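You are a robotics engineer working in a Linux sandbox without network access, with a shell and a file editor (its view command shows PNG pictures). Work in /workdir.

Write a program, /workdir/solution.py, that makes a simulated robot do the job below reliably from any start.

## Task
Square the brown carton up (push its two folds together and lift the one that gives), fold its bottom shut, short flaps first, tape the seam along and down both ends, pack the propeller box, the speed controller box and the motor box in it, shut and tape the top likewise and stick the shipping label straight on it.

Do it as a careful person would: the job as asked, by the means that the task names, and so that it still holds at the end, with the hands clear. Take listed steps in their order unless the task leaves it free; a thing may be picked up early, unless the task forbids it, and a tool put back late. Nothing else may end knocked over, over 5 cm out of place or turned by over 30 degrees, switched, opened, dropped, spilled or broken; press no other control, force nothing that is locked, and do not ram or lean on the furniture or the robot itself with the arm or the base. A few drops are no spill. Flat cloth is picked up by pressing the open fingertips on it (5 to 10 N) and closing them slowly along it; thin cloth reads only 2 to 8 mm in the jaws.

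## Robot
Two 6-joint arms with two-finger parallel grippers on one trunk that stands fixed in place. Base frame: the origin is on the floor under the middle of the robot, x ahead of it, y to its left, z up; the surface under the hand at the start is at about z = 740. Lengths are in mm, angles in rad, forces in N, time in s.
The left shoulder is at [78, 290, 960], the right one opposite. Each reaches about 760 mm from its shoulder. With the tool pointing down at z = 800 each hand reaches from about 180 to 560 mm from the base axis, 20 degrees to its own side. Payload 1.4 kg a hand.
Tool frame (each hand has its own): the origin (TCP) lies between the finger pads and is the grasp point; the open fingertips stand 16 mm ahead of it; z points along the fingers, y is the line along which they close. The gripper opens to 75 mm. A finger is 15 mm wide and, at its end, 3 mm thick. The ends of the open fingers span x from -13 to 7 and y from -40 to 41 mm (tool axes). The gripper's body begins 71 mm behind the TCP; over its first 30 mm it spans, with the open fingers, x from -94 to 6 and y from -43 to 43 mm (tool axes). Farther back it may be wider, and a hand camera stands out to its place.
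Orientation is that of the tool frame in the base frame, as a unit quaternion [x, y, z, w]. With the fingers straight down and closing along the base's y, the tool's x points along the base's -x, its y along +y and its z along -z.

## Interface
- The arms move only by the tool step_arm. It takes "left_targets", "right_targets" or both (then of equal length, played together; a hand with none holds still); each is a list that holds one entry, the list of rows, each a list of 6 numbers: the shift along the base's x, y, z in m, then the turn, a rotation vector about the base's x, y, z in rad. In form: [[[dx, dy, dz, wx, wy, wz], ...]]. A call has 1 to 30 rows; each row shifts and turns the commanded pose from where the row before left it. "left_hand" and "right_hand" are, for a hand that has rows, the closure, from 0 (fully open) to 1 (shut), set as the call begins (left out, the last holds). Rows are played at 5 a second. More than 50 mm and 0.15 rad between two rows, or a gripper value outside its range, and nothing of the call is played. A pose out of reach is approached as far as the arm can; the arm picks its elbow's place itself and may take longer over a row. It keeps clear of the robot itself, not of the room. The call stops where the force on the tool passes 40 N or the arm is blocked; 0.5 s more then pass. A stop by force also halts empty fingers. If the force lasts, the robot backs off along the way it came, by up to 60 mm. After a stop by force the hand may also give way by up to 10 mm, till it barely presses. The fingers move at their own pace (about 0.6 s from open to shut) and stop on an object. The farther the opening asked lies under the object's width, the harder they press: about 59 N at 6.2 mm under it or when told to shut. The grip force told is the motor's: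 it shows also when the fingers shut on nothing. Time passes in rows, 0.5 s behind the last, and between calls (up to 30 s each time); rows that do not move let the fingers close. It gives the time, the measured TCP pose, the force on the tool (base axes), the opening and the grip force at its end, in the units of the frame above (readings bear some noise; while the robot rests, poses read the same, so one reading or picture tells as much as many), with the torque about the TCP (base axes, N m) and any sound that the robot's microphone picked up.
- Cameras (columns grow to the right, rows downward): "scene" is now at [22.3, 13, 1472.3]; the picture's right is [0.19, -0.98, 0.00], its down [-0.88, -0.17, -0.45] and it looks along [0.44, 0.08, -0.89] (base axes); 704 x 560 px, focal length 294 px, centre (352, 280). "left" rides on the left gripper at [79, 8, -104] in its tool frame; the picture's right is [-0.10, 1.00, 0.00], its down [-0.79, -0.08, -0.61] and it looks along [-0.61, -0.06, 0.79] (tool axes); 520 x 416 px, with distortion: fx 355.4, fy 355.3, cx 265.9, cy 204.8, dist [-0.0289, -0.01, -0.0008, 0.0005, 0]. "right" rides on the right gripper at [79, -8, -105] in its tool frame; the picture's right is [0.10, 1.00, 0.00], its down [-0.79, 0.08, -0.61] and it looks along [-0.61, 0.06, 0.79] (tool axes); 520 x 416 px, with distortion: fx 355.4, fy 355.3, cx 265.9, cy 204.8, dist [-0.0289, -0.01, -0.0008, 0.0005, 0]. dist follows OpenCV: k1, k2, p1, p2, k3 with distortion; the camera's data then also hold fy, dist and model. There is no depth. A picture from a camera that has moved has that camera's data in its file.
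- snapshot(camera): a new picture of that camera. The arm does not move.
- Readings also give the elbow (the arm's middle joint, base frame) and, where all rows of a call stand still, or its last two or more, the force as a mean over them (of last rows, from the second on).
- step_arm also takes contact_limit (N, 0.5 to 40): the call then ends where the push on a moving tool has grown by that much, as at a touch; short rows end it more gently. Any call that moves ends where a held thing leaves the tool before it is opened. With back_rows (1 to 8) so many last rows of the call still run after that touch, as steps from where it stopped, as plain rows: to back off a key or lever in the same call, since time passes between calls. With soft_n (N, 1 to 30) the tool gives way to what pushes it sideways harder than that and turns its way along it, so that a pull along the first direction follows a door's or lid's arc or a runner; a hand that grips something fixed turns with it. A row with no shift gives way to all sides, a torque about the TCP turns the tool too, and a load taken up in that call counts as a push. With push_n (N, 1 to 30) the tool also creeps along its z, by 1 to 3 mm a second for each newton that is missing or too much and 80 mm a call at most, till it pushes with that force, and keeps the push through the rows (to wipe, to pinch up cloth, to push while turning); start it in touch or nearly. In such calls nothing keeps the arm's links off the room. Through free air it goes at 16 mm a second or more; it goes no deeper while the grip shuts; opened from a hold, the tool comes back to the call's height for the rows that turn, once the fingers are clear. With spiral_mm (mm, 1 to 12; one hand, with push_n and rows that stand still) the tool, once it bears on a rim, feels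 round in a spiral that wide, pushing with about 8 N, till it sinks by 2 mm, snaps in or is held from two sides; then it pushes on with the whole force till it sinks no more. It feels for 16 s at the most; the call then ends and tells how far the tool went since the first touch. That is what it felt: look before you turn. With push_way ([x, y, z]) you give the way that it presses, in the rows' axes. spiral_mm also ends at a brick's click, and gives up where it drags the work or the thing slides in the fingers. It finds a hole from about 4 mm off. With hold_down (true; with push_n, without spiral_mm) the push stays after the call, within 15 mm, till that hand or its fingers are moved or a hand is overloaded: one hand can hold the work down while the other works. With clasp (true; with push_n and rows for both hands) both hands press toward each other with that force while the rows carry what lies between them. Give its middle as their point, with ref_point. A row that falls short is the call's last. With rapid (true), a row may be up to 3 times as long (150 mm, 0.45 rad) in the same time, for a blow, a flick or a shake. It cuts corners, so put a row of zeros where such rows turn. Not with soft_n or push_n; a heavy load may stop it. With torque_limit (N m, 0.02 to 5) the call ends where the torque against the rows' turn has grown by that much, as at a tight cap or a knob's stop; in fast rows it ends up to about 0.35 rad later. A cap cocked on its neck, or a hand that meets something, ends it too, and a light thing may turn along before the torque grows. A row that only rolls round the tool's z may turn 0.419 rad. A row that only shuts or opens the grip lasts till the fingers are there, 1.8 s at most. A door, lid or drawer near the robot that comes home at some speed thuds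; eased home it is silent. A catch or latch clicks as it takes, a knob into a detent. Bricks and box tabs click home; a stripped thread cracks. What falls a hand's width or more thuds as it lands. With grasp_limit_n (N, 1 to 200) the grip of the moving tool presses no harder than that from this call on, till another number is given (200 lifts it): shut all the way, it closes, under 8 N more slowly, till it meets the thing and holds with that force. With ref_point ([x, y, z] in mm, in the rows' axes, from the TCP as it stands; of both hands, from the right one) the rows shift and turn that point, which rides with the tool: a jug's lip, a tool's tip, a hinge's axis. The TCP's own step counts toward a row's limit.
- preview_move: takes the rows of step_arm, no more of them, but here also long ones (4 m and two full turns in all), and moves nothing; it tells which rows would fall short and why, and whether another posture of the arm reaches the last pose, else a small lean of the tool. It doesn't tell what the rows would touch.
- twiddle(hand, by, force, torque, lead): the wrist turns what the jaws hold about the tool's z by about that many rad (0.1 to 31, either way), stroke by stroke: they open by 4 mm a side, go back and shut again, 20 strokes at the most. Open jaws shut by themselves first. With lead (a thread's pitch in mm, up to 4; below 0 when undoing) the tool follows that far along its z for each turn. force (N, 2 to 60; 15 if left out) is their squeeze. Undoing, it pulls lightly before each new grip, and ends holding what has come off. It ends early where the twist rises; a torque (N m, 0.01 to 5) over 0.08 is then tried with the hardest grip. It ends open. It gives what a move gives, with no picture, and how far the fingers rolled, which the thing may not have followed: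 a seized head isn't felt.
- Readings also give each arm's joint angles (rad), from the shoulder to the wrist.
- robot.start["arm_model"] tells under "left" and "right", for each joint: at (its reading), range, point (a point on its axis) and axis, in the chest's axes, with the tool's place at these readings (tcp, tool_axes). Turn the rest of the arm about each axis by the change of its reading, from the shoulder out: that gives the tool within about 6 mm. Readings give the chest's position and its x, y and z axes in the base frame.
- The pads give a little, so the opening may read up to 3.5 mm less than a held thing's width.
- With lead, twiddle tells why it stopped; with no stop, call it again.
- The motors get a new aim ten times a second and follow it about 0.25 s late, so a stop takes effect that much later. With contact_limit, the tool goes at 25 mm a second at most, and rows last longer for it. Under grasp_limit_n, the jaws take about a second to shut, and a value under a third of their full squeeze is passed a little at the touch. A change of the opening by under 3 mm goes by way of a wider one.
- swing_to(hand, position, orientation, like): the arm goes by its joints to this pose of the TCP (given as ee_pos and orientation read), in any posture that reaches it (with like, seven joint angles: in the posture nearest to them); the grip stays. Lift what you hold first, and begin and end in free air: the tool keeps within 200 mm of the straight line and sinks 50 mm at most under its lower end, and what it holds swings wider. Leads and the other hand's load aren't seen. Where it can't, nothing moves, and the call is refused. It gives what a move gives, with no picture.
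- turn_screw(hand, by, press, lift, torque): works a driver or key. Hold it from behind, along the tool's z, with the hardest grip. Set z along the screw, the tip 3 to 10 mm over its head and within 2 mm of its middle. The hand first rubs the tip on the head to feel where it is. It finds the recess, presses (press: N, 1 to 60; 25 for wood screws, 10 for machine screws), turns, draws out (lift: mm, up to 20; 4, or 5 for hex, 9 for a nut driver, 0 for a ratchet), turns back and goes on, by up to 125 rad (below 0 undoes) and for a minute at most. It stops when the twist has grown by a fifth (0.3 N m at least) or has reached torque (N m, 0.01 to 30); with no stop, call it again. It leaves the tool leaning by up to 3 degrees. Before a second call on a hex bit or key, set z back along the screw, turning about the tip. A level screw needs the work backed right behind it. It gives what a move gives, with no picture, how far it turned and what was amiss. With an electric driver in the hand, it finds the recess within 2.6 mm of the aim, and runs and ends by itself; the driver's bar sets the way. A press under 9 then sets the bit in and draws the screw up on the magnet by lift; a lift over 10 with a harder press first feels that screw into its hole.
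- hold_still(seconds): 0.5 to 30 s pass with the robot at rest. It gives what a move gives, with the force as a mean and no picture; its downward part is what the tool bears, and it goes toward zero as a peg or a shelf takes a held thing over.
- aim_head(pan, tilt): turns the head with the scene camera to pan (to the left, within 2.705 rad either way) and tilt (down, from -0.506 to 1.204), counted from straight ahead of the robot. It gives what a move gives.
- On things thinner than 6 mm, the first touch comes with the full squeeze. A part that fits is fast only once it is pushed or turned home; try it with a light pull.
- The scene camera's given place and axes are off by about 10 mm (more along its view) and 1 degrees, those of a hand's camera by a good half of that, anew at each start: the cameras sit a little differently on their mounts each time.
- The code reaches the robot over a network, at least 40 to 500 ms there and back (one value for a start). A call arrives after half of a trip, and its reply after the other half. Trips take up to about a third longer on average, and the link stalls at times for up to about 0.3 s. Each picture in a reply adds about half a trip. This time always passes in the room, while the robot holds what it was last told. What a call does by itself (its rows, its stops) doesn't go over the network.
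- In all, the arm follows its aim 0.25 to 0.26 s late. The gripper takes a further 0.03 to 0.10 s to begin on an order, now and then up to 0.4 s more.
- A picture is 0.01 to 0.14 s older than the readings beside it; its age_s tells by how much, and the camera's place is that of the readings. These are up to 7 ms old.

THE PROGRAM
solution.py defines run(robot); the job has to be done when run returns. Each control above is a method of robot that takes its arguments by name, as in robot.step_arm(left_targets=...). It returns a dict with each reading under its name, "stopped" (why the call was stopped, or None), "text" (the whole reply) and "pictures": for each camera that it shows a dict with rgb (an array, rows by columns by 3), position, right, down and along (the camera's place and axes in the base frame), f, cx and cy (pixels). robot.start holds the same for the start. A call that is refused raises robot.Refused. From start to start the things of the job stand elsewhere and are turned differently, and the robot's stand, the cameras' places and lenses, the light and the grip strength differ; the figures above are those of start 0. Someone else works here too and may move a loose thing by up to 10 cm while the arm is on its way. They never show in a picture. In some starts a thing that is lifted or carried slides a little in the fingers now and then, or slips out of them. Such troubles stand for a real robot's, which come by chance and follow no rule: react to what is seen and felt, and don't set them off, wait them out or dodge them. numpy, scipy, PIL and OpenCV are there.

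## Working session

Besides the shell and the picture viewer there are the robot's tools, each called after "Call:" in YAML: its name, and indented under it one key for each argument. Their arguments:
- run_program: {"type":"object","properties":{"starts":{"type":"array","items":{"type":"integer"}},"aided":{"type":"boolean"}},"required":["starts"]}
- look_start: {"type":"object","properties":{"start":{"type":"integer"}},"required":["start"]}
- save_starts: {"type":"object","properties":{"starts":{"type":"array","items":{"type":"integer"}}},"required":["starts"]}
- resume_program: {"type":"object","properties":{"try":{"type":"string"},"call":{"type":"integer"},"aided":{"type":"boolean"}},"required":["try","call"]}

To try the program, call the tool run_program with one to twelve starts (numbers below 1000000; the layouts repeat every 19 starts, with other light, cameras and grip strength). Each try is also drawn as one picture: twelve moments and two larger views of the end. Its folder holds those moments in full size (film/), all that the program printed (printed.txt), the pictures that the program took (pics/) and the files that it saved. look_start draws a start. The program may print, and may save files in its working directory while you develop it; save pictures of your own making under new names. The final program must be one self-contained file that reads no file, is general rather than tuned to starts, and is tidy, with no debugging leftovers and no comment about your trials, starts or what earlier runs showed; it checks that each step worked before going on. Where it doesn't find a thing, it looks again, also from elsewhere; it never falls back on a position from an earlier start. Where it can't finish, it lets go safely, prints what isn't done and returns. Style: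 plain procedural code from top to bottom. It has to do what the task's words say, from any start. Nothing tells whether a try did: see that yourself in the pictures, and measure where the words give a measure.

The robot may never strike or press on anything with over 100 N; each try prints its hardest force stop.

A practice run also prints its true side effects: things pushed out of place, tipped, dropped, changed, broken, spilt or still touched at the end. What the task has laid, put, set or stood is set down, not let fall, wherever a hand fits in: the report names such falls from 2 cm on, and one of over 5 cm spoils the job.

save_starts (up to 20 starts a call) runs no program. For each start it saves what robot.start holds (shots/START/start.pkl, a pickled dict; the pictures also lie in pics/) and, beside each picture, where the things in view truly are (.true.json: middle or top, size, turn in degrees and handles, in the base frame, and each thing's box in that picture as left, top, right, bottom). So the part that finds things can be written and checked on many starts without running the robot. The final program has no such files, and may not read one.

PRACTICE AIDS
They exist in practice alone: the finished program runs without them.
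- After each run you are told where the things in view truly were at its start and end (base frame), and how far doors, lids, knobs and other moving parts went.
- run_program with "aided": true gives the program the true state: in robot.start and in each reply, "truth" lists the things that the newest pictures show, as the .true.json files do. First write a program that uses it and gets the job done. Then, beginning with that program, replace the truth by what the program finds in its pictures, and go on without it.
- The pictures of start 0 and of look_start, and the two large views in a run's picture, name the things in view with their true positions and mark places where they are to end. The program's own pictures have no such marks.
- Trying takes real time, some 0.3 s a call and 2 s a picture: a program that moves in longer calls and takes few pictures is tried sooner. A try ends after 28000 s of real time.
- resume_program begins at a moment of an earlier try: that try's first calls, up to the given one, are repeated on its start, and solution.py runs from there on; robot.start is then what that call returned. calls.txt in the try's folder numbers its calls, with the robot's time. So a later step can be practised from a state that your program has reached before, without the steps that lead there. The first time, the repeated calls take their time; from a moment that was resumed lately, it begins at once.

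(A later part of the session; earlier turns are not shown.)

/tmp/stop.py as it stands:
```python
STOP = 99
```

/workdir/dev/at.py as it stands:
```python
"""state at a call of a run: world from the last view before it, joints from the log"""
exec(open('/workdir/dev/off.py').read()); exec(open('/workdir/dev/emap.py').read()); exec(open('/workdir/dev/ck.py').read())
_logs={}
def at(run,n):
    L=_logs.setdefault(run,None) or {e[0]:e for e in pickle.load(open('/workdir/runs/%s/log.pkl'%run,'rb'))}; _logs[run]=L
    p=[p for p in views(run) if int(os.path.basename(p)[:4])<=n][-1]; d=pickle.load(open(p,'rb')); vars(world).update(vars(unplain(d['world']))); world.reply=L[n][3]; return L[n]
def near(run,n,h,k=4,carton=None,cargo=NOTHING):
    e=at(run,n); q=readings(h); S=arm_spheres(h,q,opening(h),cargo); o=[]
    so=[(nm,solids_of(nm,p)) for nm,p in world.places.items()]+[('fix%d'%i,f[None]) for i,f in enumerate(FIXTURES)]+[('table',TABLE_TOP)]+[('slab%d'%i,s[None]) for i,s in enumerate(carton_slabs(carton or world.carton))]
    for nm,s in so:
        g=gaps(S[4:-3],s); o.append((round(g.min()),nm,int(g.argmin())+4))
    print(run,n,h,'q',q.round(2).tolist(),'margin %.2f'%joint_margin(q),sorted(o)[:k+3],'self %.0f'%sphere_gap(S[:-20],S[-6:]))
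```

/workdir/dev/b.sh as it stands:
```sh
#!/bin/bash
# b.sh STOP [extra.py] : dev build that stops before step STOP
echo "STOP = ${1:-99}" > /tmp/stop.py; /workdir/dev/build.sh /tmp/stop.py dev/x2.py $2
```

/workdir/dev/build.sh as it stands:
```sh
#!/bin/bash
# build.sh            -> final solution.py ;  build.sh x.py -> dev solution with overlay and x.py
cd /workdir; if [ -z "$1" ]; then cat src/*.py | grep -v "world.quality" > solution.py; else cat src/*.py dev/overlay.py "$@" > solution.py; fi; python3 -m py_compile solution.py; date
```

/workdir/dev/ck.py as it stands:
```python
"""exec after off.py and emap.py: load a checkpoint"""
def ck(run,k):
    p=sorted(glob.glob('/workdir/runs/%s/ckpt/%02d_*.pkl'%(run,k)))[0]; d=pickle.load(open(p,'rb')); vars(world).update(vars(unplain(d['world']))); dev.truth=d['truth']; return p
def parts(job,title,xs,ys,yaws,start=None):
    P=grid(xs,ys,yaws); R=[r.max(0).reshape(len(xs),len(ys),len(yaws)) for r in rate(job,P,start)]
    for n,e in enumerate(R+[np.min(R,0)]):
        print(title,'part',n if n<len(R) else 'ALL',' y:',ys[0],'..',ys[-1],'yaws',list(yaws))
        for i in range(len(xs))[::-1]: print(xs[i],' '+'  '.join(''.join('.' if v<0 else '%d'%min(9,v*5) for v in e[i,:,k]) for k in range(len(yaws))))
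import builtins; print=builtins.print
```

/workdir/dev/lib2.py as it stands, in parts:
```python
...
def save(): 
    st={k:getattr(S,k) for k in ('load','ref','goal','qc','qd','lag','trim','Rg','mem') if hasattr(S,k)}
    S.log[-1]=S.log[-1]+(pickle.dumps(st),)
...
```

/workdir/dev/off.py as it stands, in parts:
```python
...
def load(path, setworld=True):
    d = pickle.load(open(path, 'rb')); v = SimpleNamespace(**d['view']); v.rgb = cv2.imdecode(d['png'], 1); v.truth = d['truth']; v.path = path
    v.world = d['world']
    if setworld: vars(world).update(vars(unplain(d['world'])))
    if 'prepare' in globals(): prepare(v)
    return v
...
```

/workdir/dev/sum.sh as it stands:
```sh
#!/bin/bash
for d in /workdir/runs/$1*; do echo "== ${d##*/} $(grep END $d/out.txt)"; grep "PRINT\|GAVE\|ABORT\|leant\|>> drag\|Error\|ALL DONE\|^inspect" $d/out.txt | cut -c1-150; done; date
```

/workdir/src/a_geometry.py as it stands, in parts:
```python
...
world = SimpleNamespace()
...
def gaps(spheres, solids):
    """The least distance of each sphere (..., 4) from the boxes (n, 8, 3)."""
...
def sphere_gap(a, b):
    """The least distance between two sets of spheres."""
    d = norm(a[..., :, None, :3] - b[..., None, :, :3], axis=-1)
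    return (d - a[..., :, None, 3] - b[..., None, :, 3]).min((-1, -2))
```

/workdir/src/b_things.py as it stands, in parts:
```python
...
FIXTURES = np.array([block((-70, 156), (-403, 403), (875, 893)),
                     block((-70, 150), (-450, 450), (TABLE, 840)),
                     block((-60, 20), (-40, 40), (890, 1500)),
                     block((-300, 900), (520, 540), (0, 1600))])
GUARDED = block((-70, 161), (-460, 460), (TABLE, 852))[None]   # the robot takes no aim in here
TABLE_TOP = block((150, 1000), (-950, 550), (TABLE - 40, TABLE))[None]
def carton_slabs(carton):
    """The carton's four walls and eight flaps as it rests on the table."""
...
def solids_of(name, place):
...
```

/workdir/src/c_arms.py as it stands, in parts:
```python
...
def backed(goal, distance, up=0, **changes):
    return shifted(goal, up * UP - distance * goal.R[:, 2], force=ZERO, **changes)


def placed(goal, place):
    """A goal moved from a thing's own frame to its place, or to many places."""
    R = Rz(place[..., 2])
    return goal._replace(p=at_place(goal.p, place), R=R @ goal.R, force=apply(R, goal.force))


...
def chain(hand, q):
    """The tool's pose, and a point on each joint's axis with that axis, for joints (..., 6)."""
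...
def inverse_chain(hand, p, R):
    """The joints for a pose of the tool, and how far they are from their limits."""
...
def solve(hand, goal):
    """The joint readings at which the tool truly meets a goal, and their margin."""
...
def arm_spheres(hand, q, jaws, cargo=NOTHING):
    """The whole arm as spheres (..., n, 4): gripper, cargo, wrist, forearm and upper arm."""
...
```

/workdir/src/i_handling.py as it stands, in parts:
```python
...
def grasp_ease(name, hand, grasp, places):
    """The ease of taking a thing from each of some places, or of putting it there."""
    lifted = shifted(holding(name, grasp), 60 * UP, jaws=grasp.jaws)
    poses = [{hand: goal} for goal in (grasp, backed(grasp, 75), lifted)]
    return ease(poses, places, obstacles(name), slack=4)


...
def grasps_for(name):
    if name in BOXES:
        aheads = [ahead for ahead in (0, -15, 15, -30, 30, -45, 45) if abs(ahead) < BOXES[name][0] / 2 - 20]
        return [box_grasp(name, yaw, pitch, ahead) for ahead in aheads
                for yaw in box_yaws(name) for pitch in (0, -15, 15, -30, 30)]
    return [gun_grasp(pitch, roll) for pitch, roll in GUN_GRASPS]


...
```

View /tmp/m.png

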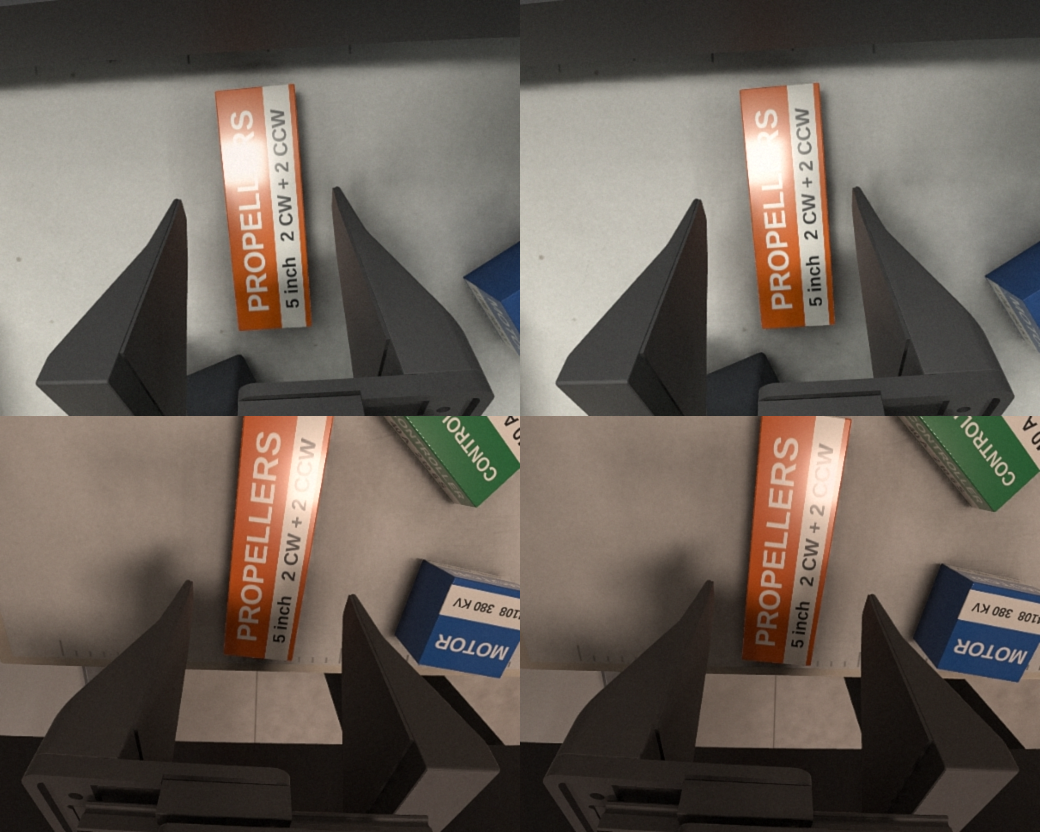

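```bash
cd /workdir; sed -n 80,200p dev/overlay.py | cut -c1-220; cat dev/x2.py; dev/b.sh 9
```

```text
def fmt(c): return 'T%d %s wall %.0f flaps %s' % (c.turns, np.round(c.place, 1), c.wall, np.round(c.flaps).astype(int))
def print(*a): log('PRINT', *a)
_survey = survey
def survey():
    v = _survey(); log('%4d    SEEN' % dev.n, fmt(world.carton), 'q', np.array(world.quality))
    if dev.dry: return v
    c, known, res = true_carton(dev.truth_carton, world.carton)
    if c: log('        TRUE', fmt(c), 'known', ''.join('01'[int(k)] for k in known), 'res %.1f' % res, 'err', world.carton.place - c.place)
    return v
_take2 = take
def take(camera):
    v = _take2(camera)
    if camera == 'scene': dev.truth_carton = dev.seen
    return v
_find = find
def find(view, name, near=None, least=0.35):
    p = _find(view, name, near, least); t = true_place(name) if {'tape gun': 'red tape gun', 'leaflet': 'carton leaflet'}.get(name, name) in dev.seen else None
    if not dev.dry and (sys._getframe(1).f_code.co_name != 'survey' or p is None or (t is not None and has_moved(p, t, 90))):
        log('%4d    FIND' % dev.n, view.camera, name, p, 'q %.2f' % np.ravel(world.quality)[0], 'err', None if p is None or t is None else np.r_[(p - t)[:2], wrap(p[2] - t[2])])
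    return p
def traced(name):
    f = globals()[name]
    def g(*a, **k):
        log('%4d  >> %s' % (dev.n, name), *[x.__name__ if callable(x) else x for x in a if isinstance(x, (str, int, float)) or callable(x) or (isinstance(x, np.ndarray) and x.shape == (3,))])
        r = f(*a, **k)
        if r is not None: log('      << %s' % name, r)
        return r
    globals()[name] = g
for _n in ('drag', 'arrange', 'carry', 'pick', 'put', 'relocate', 'put_aside', 'withdraw', 'hold_flaps_down'): traced(_n)
_lic = lies_in_carton
def lies_in_carton(name, view):
    r = _lic(name, view); log('      CHECK in carton', name, r, '%.4f' % world.quality); return r
_ws = white_share
def white_share(view, solid):
    r = _ws(view, solid); log('      CHECK white %.2f' % r); return r
_loc = label_on_carton
def label_on_carton(view):
    r = _loc(view); log('      CHECK label', r, [(n, t['centre'], t['yaw']) for n, t in dev.seen.items() if 'label' in n and 'feeder' not in n], world.carton.place); return r
_job_ease = job_ease
def job_ease(job, places, start=None):
    e = _job_ease(job, places, start); log('      ease max %.2f at %s, n>0.7: %d of %d' % (e.max(), places[e.argmax()], (e > .7).sum(), len(e))); return e
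_print = print
class Abort(BaseException): pass
def print(*a):
    _print(*a); dev.troubles = getattr(dev, 'troubles', 0) + 1
    if dev.troubles > globals().get('MAX_TROUBLES', 5) or world.reply["time"] > 2700: raise Abort()
def checkpoint(k):
    if dev.dry: return
    world.reply = world.robot.hold_still(seconds=0.5); os.makedirs('ckpt', exist_ok=True)
    pickle.dump({'world': plain(world), 'k': k, 'truth': dev.truth}, open('ckpt/%02d_%04d_%.1f.pkl' % (k, dev.n, world.reply['time']), 'wb'))
    log('CHECKPOINT step %d call %d' % (k, dev.n))
def restore(path, robot):
    d = pickle.load(open(path, 'rb')); vars(world).update(vars(unplain(d['world']))); world.robot = robot; dev.truth = d['truth']; dev.n = int(os.path.basename(path).split('_')[1])
    log('RESUMED', path); return d['k']
def run(robot):
    import glob
    robot = Recorder(robot); world.arms = {}; first = 0
    try:
        if dev.dry: first = restore(dev.dry, robot)
        elif robot.start['time'] > 1:
            def miss(p): r = pickle.load(open(p, 'rb'))['world']['reply']; return sum(np.abs(np.array(r[h + '_joint angles']) - robot.start[h + '_joint angles']).sum() for h in HANDS) + abs(r['time'] - robot.start['time']) / 100
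            paths = [p for p in glob.glob('/workdir/runs/*/ckpt/*.pkl') if abs(float(p[:-4].split('_')[-1]) - robot.start['time']) < 3]
            first = restore(min(sorted(paths)[::-1], key=miss), robot)
        else: dev.truth = {t['name']: t for t in robot.start.get('truth', [])}; start(robot)
        for k, (name, step) in list(enumerate(STEPS))[first:]:
            if k > first: checkpoint(k)
            if k >= STOP: break
            log('STEP', k, name, 'cpu %.0f' % _time.process_time())
            if not attempt(name, step): log('GAVE UP', name); withdraw(); break
        else: withdraw(); log('ALL DONE')
    except Abort: log('ABORTED')
    except Exception: log(traceback.format_exc())
    log('END time %.0f calls %d cpu %.0f' % (world.reply['time'], dev.n, _time.process_time()))
    if not dev.dry: dump()
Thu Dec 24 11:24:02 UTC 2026
```

Call:
run_program:
  starts: [101,108,109]
  aided: true

```text
start 101: the program ran to its end; ended at 1141 s after 459 calls; force stops 0; side effects: none; picture: runs/061_start101/film.png
truly, at the start (base frame, mm): propeller box middle [245.0, 144.0, 754.0], turned -178.0 degrees; brown carton inside top [290.0, -153.0, 813.0], turned -50.0 degrees; speed controller box middle [414.0, 236.0, 753.0], turned -4.0 degrees; motor box middle [306.0, 309.0, 761.0], turned -148.0 degrees; shipping label middle [383.0, 74.0, 815.0], turned -68.0 degrees; brown carton left wall middle [299.0, -99.0, 748.0], turned to 2.0 degrees (shut 90.0, open 0.0); brown carton left bottom flap middle [238.0, -150.0, 748.0], turned to 0.0 degrees (shut 90.0, open 0.0); brown carton front bottom flap middle [258.0, -180.0, 742.0], turned to 0.0 degrees (shut 90.0, open 0.0); brown carton left top flap middle [361.0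, -48.0, 748.0], turned to 0.0 degrees (shut 90.0, open 0.0); brown carton front top flap middle [386.0, -72.0, 742.0], turned to 0.0 degrees (shut 90.0, open 0.0); brown carton back wall middle [412.0, -233.0, 751.0], turned to 178.0 degrees (shut 90.0, open 0.0); brown carton back bottom flap middle [347.0, -287.0, 751.0], turned to 0.0 degrees (shut 90.0, open 0.0); brown carton back top flap middle [476.0, -180.0, 751.0], turned to 0.0 degrees (shut 90.0, open 0.0); label feeder middle [413.0, 86.0, 777.0], turned -68.0 degrees; carton leaflet middle [673.0, -95.0, 873.0], turned -94.0 degrees
truly, at the end (base frame, mm): brown carton middle [443.0, -209.0, 790.0], turned -93.0 degrees; propeller box middle [419.0, -206.0, 761.0], turned 87.0 degrees; speed controller box middle [356.0, -145.0, 760.0], turned -93.0 degrees; motor box middle [348.0, -223.0, 767.0], turned 177.0 degrees; shipping label middle [383.0, 74.0, 815.0], turned -67.0 degrees; brown carton right top flap middle [365.0, -314.0, 870.0], turned to -0.1 degrees (shut 90.0, open 0.0); brown carton right wall middle [365.0, -314.0, 790.0], turned to 88.3 degrees (shut 90.0, open 0.0); brown carton back top flap middle [299.0, -205.0, 874.0], turned to -0.1 degrees (shut 90.0, open 0.0); brown carton front top flap middle [443.0, -209.0, 874.0], turned to 0.2 degrees (shut 90.0, open 0.0); brown carton right bottom flap middle [366.0, -278.0, 746.0], turned to 89.7 degrees (shut 90.0, open 0.0); brown carton back wall middle [299.0, -205.0, 790.0], turned to 91.7 degrees (shut 90.0, open 0.0); label feeder middle [413.0, 86.0, 777.0], turned -67.0 degrees; brown carton front bottom flap middle [407.0, -207.0, 742.0], turned to 90.0 degrees (shut 90.0, open 0.0); brown carton left top flap middle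 [377.0, -99.0, 870.0], turned to -1.5 degrees (shut 90.0, open 0.0); red tape gun middle [547.0, -533.0, 769.0], turned 30.0 degrees; brown carton left bottom flap middle [376.0, -136.0, 746.0], turned to 89.7 degrees (shut 90.0, open 0.0)
truly, parts that move: brown carton left wall turns from 90 (shut) to 0 (open) degrees: 2 at the start, 2 to 135 on the way, 88.3 at the end; brown carton left bottom flap turns from 90 (shut) to 0 (open) degrees: 0 at the start, 0 to 145.1 on the way, 89.7 at the end; brown carton front bottom flap turns from 90 (shut) to 0 (open) degrees: 0 at the start, -1.5 to 90.3 on the way, 90 at the end; brown carton left top flap turns from 90 (shut) to 0 (open) degrees: 0 at the start, -1.5 to 0 on the way, -1.5 at the end; brown carton front top flap turns from 90 (shut) to 0 (open) degrees: 0 at the start, -0.1 to 2.4 on the way, 0.2 at the end; brown carton back wall turns from 90 (shut) to 0 (open) degrees: 178 at the start, 45 to 178 on the way, 91.7 at the end; brown carton back bottom flap turns from 90 (shut) to 0 (open) degrees: 0 at the start, -1.5 to 90.3 on the way, 89.9 at the end; brown carton back top flap turns from 90 (shut) to 0 (open) degrees: 0 at the start, -0.2 to 3.3 on the way, -0.1 at the end

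start 108: the program ran to its end; ended at 1152 s after 449 calls; force stops 0; side effects: none; picture: runs/061_start108/film.png
truly, at the start (base frame, mm): brown carton middle [365.0, -180.0, 742.0], turned -90.0 degrees; propeller box middle [278.0, 204.0, 754.0], turned -5.0 degrees; brown carton inside top [323.0, -180.0, 813.0], turned -90.0 degrees; speed controller box middle [349.0, 105.0, 753.0], turned 49.0 degrees; motor box middle [240.0, -21.0, 761.0], turned 166.0 degrees; shipping label middle [468.0, 50.0, 815.0], turned -90.0 degrees; brown carton left wall middle [365.0, -145.0, 748.0], turned to 2.0 degrees (shut 90.0, open 0.0); brown carton front bottom flap middle [281.0, -180.0, 742.0], turned to 0.0 degrees (shut 90.0, open 0.0); brown carton left bottom flap middle [285.0, -145.0, 748.0], turned to 0.0 degrees (shut 90.0, open 0.0); brown carton back wall middle [365.0, -320.0, 751.0], turned to 178.0 degrees (shut 90.0, open 0.0); brown carton front top flap middle [449.0, -180.0, 742.0], turned to 0.0 degrees (shut 90.0, open 0.0); brown carton left top flap middle [445.0, -145.0, 748.0], turned to 0.0 degrees (shut 90.0, open 0.0); brown carton back bottom flap middle [281.0, -320.0, 751.0], turned to 0.0 degrees (shut 90.0, open 0.0); brown carton back top flap middle [449.0, -320.0, 751.0], turned to 0.0 degrees (shut 90.0, open 0.0); label feeder middle [501.0, 50.0, 777.0], turned -90.0 degrees; carton leaflet middle [699.0, -250.0, 873.0], turned -90.0 degrees
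truly, at the end (base frame, mm): brown carton middle [445.0, -192.0, 790.0], turned -97.0 degrees; propeller box middle [413.0, -188.0, 761.0], turned 83.0 degrees; speed controller box middle [364.0, -123.0, 760.0], turned 84.0 degrees; motor box middle [353.0, -197.0, 767.0], turned 83.0 degrees; shipping label middle [468.0, 50.0, 815.0], turned -90.0 degrees; brown carton right top flap middle [360.0, -290.0, 870.0], turned to 0.0 degrees (shut 90.0, open 0.0); brown carton right wall middle [360.0, -290.0, 790.0], turned to 88.6 degrees (shut 90.0, open 0.0); brown carton back top flap middle [302.0, -177.0, 874.0], turned to 1.0 degrees (shut 90.0, open 0.0); brown carton front top flap middle [445.0, -191.0, 874.0], turned to 0.2 degrees (shut 90.0, open 0.0); brown carton right bottom flap middle [364.0, -255.0, 746.0], turned to 89.7 degrees (shut 90.0, open 0.0); brown carton back wall middle [302.0, -177.0, 790.0], turned to 91.4 degrees (shut 90.0, open 0.0); red tape gun middle [521.0, -559.0, 769.0], turned 32.0 degrees; brown carton left top flap middle [386.0, -77.0, 870.0], turned to -1.5 degrees (shut 90.0, open 0.0); label feeder middle [501.0, 50.0, 777.0], turned -90.0 degrees; brown carton left bottom flap middle [383.0, -114.0, 746.0], turned to 89.7 degrees (shut 90.0, open 0.0); brown carton left wall middle [386.0, -78.0, 790.0], turned to 88.6 degrees (shut 90.0, open 0.0)
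truly, parts that move: brown carton left wall turns from 90 (shut) to 0 (open) degrees: 2 at the start, 2 to 135 on the way, 88.6 at the end; brown carton front bottom flap turns from 90 (shut) to 0 (open) degrees: 0 at the start, 0 to 90.3 on the way, 90 at the end; brown carton left bottom flap turns from 90 (shut) to 0 (open) degrees: 0 at the start, 0 to 145.6 on the way, 89.7 at the end; brown carton back wall turns from 90 (shut) to 0 (open) degrees: 178 at the start, 45 to 178 on the way, 91.4 at the end; brown carton front top flap turns from 90 (shut) to 0 (open) degrees: 0 at the start, -0.8 to 2.6 on the way, 0.2 at the end; brown carton left top flap turns from 90 (shut) to 0 (open) degrees: 0 at the start, -1.5 to 0.5 on the way, -1.5 at the end; brown carton back bottom flap turns from 90 (shut) to 0 (open) degrees: 0 at the start, 0 to 90.4 on the way, 89.9 at the end; brown carton back top flap turns from 90 (shut) to 0 (open) degrees: 0 at the start, -0.7 to 2.4 on the way, 1 at the end

start 109: the program ran to its end; ended at 1203 s after 484 calls; force stops 0; side effects: none; picture: runs/061_start109/film.png
truly, at the start (base frame, mm): brown carton middle [433.0, -275.0, 742.0], turned -74.0 degrees; propeller box middle [496.0, 69.0, 754.0], turned 72.0 degrees; brown carton inside top [393.0, -286.0, 813.0], turned -74.0 degrees; speed controller box middle [389.0, 152.0, 753.0], turned 54.0 degrees; motor box middle [344.0, -13.0, 761.0], turned 53.0 degrees; shipping label middle [588.0, 43.0, 815.0], turned -85.0 degrees; brown carton left bottom flap middle [347.0, -263.0, 748.0], turned to 0.0 degrees (shut 90.0, open 0.0); brown carton front bottom flap middle [353.0, -298.0, 742.0], turned to 0.0 degrees (shut 90.0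, open 0.0); brown carton left wall middle [424.0, -241.0, 748.0], turned to 2.0 degrees (shut 90.0, open 0.0); brown carton back bottom flap middle [391.0, -432.0, 751.0], turned to 0.0 degrees (shut 90.0, open 0.0); brown carton left top flap middle [501.0, -219.0, 748.0], turned to 0.0 degrees (shut 90.0, open 0.0); brown carton back wall middle [472.0, -409.0, 751.0], turned to 178.0 degrees (shut 90.0, open 0.0); brown carton front top flap middle [514.0, -251.0, 742.0], turned to 0.0 degrees (shut 90.0, open 0.0); brown carton back top flap middle [552.0, -386.0, 751.0], turned to 0.0 degrees (shut 90.0, open 0.0); red tape gun middle [484.0, -592.0, 769.0], turned 23.0 degrees
truly, at the end (base frame, mm): brown carton middle [461.0, -212.0, 790.0], turned -93.0 degrees; propeller box middle [435.0, -211.0, 761.0], turned 87.0 degrees; speed controller box middle [374.0, -150.0, 760.0], turned 88.0 degrees; motor box middle [368.0, -224.0, 767.0], turned -3.0 degrees; shipping label middle [588.0, 43.0, 815.0], turned -85.0 degrees; brown carton right top flap middle [383.0, -317.0, 870.0], turned to -0.1 degrees (shut 90.0, open 0.0); brown carton right wall middle [383.0, -317.0, 790.0], turned to 88.5 degrees (shut 90.0, open 0.0); brown carton back top flap middle [317.0, -208.0, 874.0], turned to -0.0 degrees (shut 90.0, open 0.0); brown carton front top flap middle [461.0, -212.0, 874.0], turned to 0.4 degrees (shut 90.0, open 0.0); brown carton right bottom flap middle [385.0, -281.0, 746.0], turned to 89.7 degrees (shut 90.0, open 0.0); brown carton back wall middle [317.0, -208.0, 790.0], turned to 91.5 degrees (shut 90.0, open 0.0); red tape gun middle [489.0, -642.0, 769.0], turned 19.0 degrees; brown carton left top flap middle [395.0, -103.0, 870.0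], turned to -1.4 degrees (shut 90.0, open 0.0); brown carton left bottom flap middle [394.0, -139.0, 746.0], turned to 89.7 degrees (shut 90.0, open 0.0); brown carton left wall middle [395.0, -103.0, 790.0], turned to 88.5 degrees (shut 90.0, open 0.0)
truly, parts that move: brown carton left bottom flap turns from 90 (shut) to 0 (open) degrees: 0 at the start, 0 to 144.5 on the way, 89.7 at the end; brown carton front bottom flap turns from 90 (shut) to 0 (open) degrees: 0 at the start, -1.5 to 90.4 on the way, 90.1 at the end; brown carton left wall turns from 90 (shut) to 0 (open) degrees: 2 at the start, 2 to 135 on the way, 88.5 at the end; brown carton back bottom flap turns from 90 (shut) to 0 (open) degrees: 0 at the start, -1.5 to 90.3 on the way, 89.9 at the end; brown carton left top flap turns from 90 (shut) to 0 (open) degrees: 0 at the start, -1.4 to 1.6 on the way, -1.4 at the end; brown carton back wall turns from 90 (shut) to 0 (open) degrees: 178 at the start, 45 to 178 on the way, 91.5 at the end; brown carton front top flap turns from 90 (shut) to 0 (open) degrees: 0 at the start, 0 to 2.3 on the way, 0.4 at the end; brown carton back top flap turns from 90 (shut) to 0 (open) degrees: 0 at the start, 0 to 2.2 on the way, -0 at the end
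```

```bash
cd /workdir; dev/sum.sh 061; for s in 101 108; do f=runs/061_start$s/out.txt; n=$(grep -n "^STEP 8" $f | cut -d: -f1); sed -n "$n,$((n+34))p" $f | grep -v "ease max" | cut -c1-125 | sed 's/  */ /g; s/\[ /[/g'; echo; done; f=runs/061_start109/out.txt; n=$(grep -n "^STEP 1 " $f | cut -d: -f1);  sed -n "$n,$((n+90))p" $f | grep "FIND\|>>\|PRINT\|come_over" | head -24| cut -c1-125 | sed 's/  */ /g; s/\[ /[/g'
```

```text
== 061_start101 END time 1141 calls 459 cpu 160
== 061_start108 END time 1152 calls 449 cpu 151
== 061_start109 END time 1203 calls 484 cpu 187
PRINT square the carton up: the hands do not hold the carton
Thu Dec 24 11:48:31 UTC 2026
STEP 8 pack the boxes cpu 142
 335 >> carry packing
 336 861 approach r [340. -267. 821.] e [-1.9 1.3 -1.1] [-0.2 0.1 0.4] F [-0.1 -1.4 2.1] w0
 336 861 approach l [343. 7. 821.] e [-4.1 5.8 -3.6] [0.6 0.9 -0.1] F [3.7 -5.4 -6.1] w0
 338 864 work l [343. -9. 806.] e [-2.2 6.1 -2.6] [0.3 0.5 0.5] F [2.8 -4.6 -5.4] w0
 338 864 work r [341. -251. 806.] e [-0.1 0.5 0.3] [0.1 -0.2 0.2] F [-0.1 -0.1 -0. ] w0
 339 865 settle l [343. -9. 806.] e [2.6 -3.5 3.3] [-0.5 -0.4 0. ] F [-1. 1.5 1.6] w0
 340 866 settle l [343. -9. 806.] e [-0.4 1.4 -1.4] [0. 0.1 0.2] F [-0.1 -0.1 -0.1] w0
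 341 868 work l [343. -19. 806.] e [1.4 -1.9 2.6] [-0.7 -0.3 -0. ] F [-0. -1.1 -0.5] w0
 341 868 work r [341. -241. 806.] e [-2.5 0.9 -0.6] [0.3 0.3 0. ] F [0.1 1.2 -0.4] w0
 342 869 work l [343. -19. 806.] e [1. -2.9 2.8] [-0.8 -0.2 0.1] F [-0.5 -3.5 0.5] w0
 342 869 work r [341. -241. 806.] e [-3.8 0.7 -1.2] [0. 0.6 0.1] F [0.3 4.3 0.4] w0
 343 874 work l [384. -99. 806.] e [0.1 -4.4 2.7] [-1.1 -0.5 -0.1] F [-1.5 -1.9 1.7] w0
 343 874 work r [376. -321. 806.] e [-3.3 1.5 -0.9] [0.1 0.6 0.5] F [0.6 3.9 0.8] w0
 344 876 work l [384. -89. 806.] e [-2.4 0.1 -3.1] [0.1 0.4 -0.2] F [-0.6 1.2 1.2] w0
 344 876 work r [376. -331. 806.] e [-1.8 2.5 0.6] [-0. 0.1 0.4] F [-0.1 -1.3 1.5] w0
 345 878 work l [385. -73. 821.] e [-0.4 -1.3 -2. ] [0. -0.1 -0.3] F [-1.2 1.8 1.9] w0
 345 878 work r [375. -347. 821.] e [-1.8 2.9 -0.4] [0.2 0.7 0.2] F [0.1 -1.5 1.6] w0
 346 881 park l [329. 324. 1000.] e [-0.4 3.1 -1.9] [-0. 0.5 0.1] F [0.2 -1.7 1.1] w0
 346 881 park r [294. -435. 1000.] e [0.5 1.9 1.2] [0.1 -0.2 0.2] F [-0.3 -0.9 -0.9] w0
 347 FIND scene speed controller box [424.3 229.4 -4. ] q 0.62 err [10.3 -6.6 0. ]
 347 FIND scene motor box [318.3 302.6 -148.4] q 0.73 err [12.3 -6.4 -0.4]
 347 SEEN T3 [379.9 -211.1 -2.2] wall 88 flaps [90 86 89 86 2 2 1 1] q 0.6513801118336162
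 TRUE T3 [374.3 -207. -1.6] wall 88 flaps [90 90 90 86 0 0 1 0] known 11101111 res 0.8 err [5.6 -4.2 -0.6]
 347 >> arrange packing
 << arrange [-1, None]
 348 FIND scene propeller box [253.1 138.8 -178.8] q 0.73 err [8.1 -5.2 -0.8]
 348 >> relocate propeller box
 349 FIND scene propeller box [253.1 138.8 -178.8] q 0.73 err [8.1 -5.2 -0.8]
 349 >> pick propeller box right
 351 894 come_over r [283. 139. 825.] e [-1.2 -1.4 -3.8] [-0.8 0.3 0.6] F [0.2 0.2 0.6] w64
 352 FIND right propeller box [254.6 140.5 -178.6] q 1.02 err [9.6 -3.5 -0.6]

STEP 8 pack the boxes cpu 133
 344 >> carry packing
 345 911 approach r [351. -284. 821.] e [1.8 1.6 -0.9] [-0.2 0.1 -0.3] F [-0.8 -2. 2.8] w0
 345 911 approach l [363. -10. 821.] e [-3.8 1.7 -5.7] [0.6 0.5 -0.2] F [-0.1 1.1 2. ] w0
 347 913 work l [362. -26. 806.] e [-3.4 4.1 -6.6] [0.5 0.8 0.2] F [-0.3 -0.2 0.5] w0
 347 913 work r [352. -268. 806.] e [1.1 1.5 -0.6] [0. 0.2 -0.1] F [-0.4 -1.5 1.8] w0
 348 914 settle l [362. -26. 806.] e [0.5 0. -0.3] [-0. -0.3 0.2] F [-0.3 0.6 0.7] w0
 349 916 work l [361. -36. 806.] e [1.1 -1.1 2.7] [-0.1 -0.5 -0.2] F [0. -0.9 -0.1] w0
 349 916 work r [352. -258. 806.] e [-1. 2.1 -0.8] [0.2 0.3 -0.2] F [-0.4 -0.3 1.5] w0
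 350 918 work l [361. -36. 806.] e [0.9 -1.7 2.7] [-0.1 -0.5 -0.1] F [-0.1 -3.9 0.5] w0
 350 918 work r [352. -258. 806.] e [-1.2 1.5 -1.5] [-0.2 0.3 -0.1] F [-0.3 2.8 2.5] w0
 351 921 work l [392. -80. 806.] e [1.3 -2.4 2.9] [-0.3 -0.7 0.2] F [-0.7 -3.4 0.7] w0
 351 921 work r [368. -300. 806.] e [-3.1 3. -1.2] [-0.4 0.8 0. ] F [0. 2. 3.6] w0
 352 923 work l [393. -70. 806.] e [2.4 -2.4 4.8] [-0.5 -0.7 0. ] F [-0.1 0.2 -0.3] w0
 352 923 work r [367. -310. 806.] e [-0.7 1.7 0.5] [0.1 0.4 -0.1] F [-0.1 -1. 1.1] w0
 353 925 work l [394. -54. 821.] e [0.7 -1.9 4.7] [-0.5 -0.5 0.2] F [0. 0.4 -0.3] w0
 353 925 work r [366. -326. 821.] e [-0.7 1.5 0. ] [-0. 0.6 -0.2] F [-0.1 -1.1 1.3] w0
 354 929 park l [329. 324. 1000.] e [-2.9 3.3 -1.4] [0.2 0. 0.6] F [0.1 -1.8 1.3] w0
 354 929 park r [294. -435. 1000.] e [-0.2 1.5 0.7] [-0.1 0.2 0. ] F [-0.2 -0.9 -0.6] w0
 355 SEEN T3 [379.6 -190.2 -6.6] wall 89 flaps [90 86 90 86 3 2 1 1] q 0.37239144324235224
 TRUE T3 [374.8 -185.4 -6.5] wall 89 flaps [90 90 90 86 0 0 1 0] known 11101111 res 1.4 err [4.7 -4.9 -0.1]
 355 >> arrange packing
 << arrange [-1, None]
 356 FIND scene propeller box [285.6 196.3 -5. ] q 0.84 err [7.6 -7.7 0. ]
 356 >> relocate propeller box
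 357 FIND scene propeller box [285.3 196.3 -4.9] q 0.84 err [7.3 -7.7 0.1]
 357 >> pick propeller box left
 358 937 come_over l [305. 195. 822.] e [-0. -0.5 -0.8] [-0.2 -0.4 0. ] F [0.1 0.2 0.8] w64
 359 FIND left propeller box [285.4 201.3 -5.2] q 0.87 err [7.4 -2.7 -0.2]
 360 941 pick l [285. 201. 750.] e [-3.7 1. -1.5] [0. 0.6 0.5] F [0.4 -0.3 1.1] w64

 69 >> put_aside propeller box
 69 >> relocate propeller box
 70 FIND scene propeller box [481.2 70.9 71. ] q 0.86 err [-14.8 1.9 -1. ]
 70 >> pick propeller box left
 71 164 come_over l [467. 28. 825.] e [-3.3 -0.4 -3.1] [-0. 0.7 -0. ] F [0.2 0.2 0.8] w64
 72 FIND left propeller box [482.6 71.9 71.1] q 0.81 err [-13.4 2.9 -0.9]
 78 >> put propeller box left [470. 125. 60.]
 86 >> put_aside motor box
 86 >> relocate motor box
 88 FIND scene motor box [332.7 -11. 54. ] q 0.80 err [-11.3 2. 1. ]
 88 >> pick motor box left
 89 204 come_over l [333. -11. 839.] e [-0.9 -1.5 -4.6] [-0.5 -0. -0.2] F [-0.2 0.7 1.9] w75
 90 FIND left motor box [329.9 -8.5 52.1] q 0.92 err [-14.1 4.5 -0.9]
 94 >> put motor box left [320. 225. 60.]
 100 >> put_aside tape gun
 100 >> relocate tape gun
 102 FIND scene tape gun [469.9 -588.4 23.8] q 0.83 err [-14.1 3.6 0.8]
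 102 >> pick tape gun right
 103 235 come_over r [393. -640. 836.] e [-3.1 -3.1 -5. ] [0. 0.3 -0.3] F [0.6 0.9 0.8] w48
 104 FIND right tape gun [473.3 -587.5 24. ] q 0.91 err [-10.7 4.5 1. ]
 109 >> put tape gun right [475. -645. 20.]
 118 FIND scene propeller box [469.6 123.6 59.8] q 0.89 err [-13.4 2.6 -0.2]
 118 FIND scene speed controller box [376.5 153.4 53.9] q 0.82 err [-12.5 1.4 -0.1]
 118 FIND scene motor box [320.5 223.8 60.6] q 0.84 err [-12.5 0.8 -0.4]
```

```bash
cd /workdir; cat > /tmp/t.py <<'E'
exec(open('/workdir/dev/at.py').read())
import sys, json
def print(*a): sys.stdout.write(' '.join(str(x) for x in a)+'\n')
np.set_printoptions(precision=2)
def readq(run,pic,h):
    j=json.load(open('/workdir/runs/%s/pics/%s.json'%(run,pic))); R=np.array([j[k] for k in ('right','down','along')]).T@world.arms[h].mount[1].T
    return inverse_chain(h,np.array(j['position'])-R@world.arms[h].mount[0],R)[0]
for run,n,r0,pic,h in (('061_start101',349,'060_start101','513_left','left'),('061_start108',357,'060_start108','371_right','right')):
    at(run,n); name='propeller box'; pl=world.places[name]; q0=readq(r0,pic,h); print(run,pl,'q seen',q0)
    G=[(norm(solve(h,backed(placed(g,pl),75))[0]-q0),i,g) for i,g in enumerate(grasps_for(name))]
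    for d,i,g in sorted(G,key=lambda t:t[0])[:2]:
        gg=placed(g,pl); q,m=solve(h,gg); print(' d %.2f'%d,i,gg.p,gg.R[:,2],'q',q,'m %.2f'%m,'ease %.2f'%grasp_ease(name,h,g,pl[None])[0])
        for jaws in (64,44):
            S=arm_spheres(h,q,jaws)
            so=[(nm,solids_of(nm,p)) for nm,p in world.places.items()]+[('fix%d'%i,f[None]) for i,f in enumerate(FIXTURES)]+[('table',TABLE_TOP),('guard',GUARDED),('carton',carton_slabs(world.carton))]
            print('   jaws',jaws,sorted((round(gaps(S[6:-3],s).min()),nm,int(gaps(S[6:-3],s).argmin())+6) for nm,s in so)[:4], 'self %.0f'%sphere_gap(S[:-20],S[-6:]))
        l=chain(h,q); J=np.array([np.r_[np.cross(a,l[0]-p)/1000,a] for p,a in zip(l[2],l[3])]); print('   sv',np.linalg.svd(J)[1])
E
python3 /tmp/t.py; python3 - <<'E'
from PIL import Image
import glob
fs=[f for f in sorted(glob.glob('/workdir/runs/060_start109/pics/*_left.png')) if 60<int(f.split('/')[-1][:3])<200]
print([f[-12:] for f in fs])
S=Image.new('RGB',(1560,832))
for i,f in enumerate(fs[:6]): S.paste(Image.open(f).convert('RGB'),(i%3*520,i//3*416))
S.resize((1170,624)).save('/tmp/m.png')
E
```

```text
061_start101 [ 253.09  138.79 -178.75] q seen [0.46 0.69 1.76 1.26 1.33 0.47]
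 d 0.03 64 [208.1  137.81 750.  ] [-0.5  -0.01 -0.87] q [0.52 0.76 1.97 0.94 1.3  0.51] m 0.59 ease 0.51
   jaws 64 [(6, 'label feeder', 24), (6, 'propeller box', 13), (27, 'fix0', 21), (27, 'table', 8)] self 119
   jaws 44 [(2, 'propeller box', 8), (6, 'label feeder', 24), (27, 'fix0', 21), (27, 'table', 8)] self 119
   sv [1.81 1.39 1.   0.24 0.22 0.15]
 d 0.09 44 [223.1  138.14 750.  ] [-0.5  -0.01 -0.87] q [0.49 0.79 1.9  0.98 1.32 0.49] m 0.55 ease -0.20
   jaws 64 [(-8, 'label feeder', 12), (8, 'propeller box', 13), (27, 'table', 8), (41, 'fix0', 21)] self 122
   jaws 44 [(-8, 'label feeder', 12), (2, 'propeller box', 8), (27, 'table', 8), (41, 'fix0', 21)] self 122
   sv [1.81 1.4  1.   0.25 0.23 0.15]
061_start108 [285.56 196.28  -5.  ] q seen [ 1.33  1.2   0.54  1.34  1.79 -1.74]
 d 0.03 22 [300.5  194.97 750.  ] [ 0.26 -0.02 -0.97] q [ 1.29  1.27  0.69  1.13  1.8  -1.76] m 0.08 ease 0.35
   jaws 64 [(14, 'guard', 13), (23, 'fix0', 22), (25, 'fix1', 13), (27, 'propeller box', 6)] self 203
   jaws 44 [(14, 'guard', 13), (23, 'fix0', 22), (25, 'fix1', 13), (25, 'propeller box', 6)] self 203
   sv [1.86 1.46 1.01 0.36 0.33 0.04]
 d 0.05 42 [315.44 193.66 750.  ] [ 0.26 -0.02 -0.97] q [ 1.26  1.29  0.64  1.14  1.79 -1.79] m 0.07 ease 0.22
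   jaws 64 [(27, 'propeller box', 6), (29, 'guard', 13), (37, 'fix0', 22), (40, 'fix1', 13)] self 202
   jaws 44 [(25, 'propeller box', 6), (29, 'guard', 13), (37, 'fix0', 22), (40, 'fix1', 13)] self 202
   sv [1.86 1.46 1.01 0.37 0.33 0.04]
['086_left.png', '099_left.png', '111_left.png', '123_left.png', '135_left.png', '147_left.png', '183_left.png']
```

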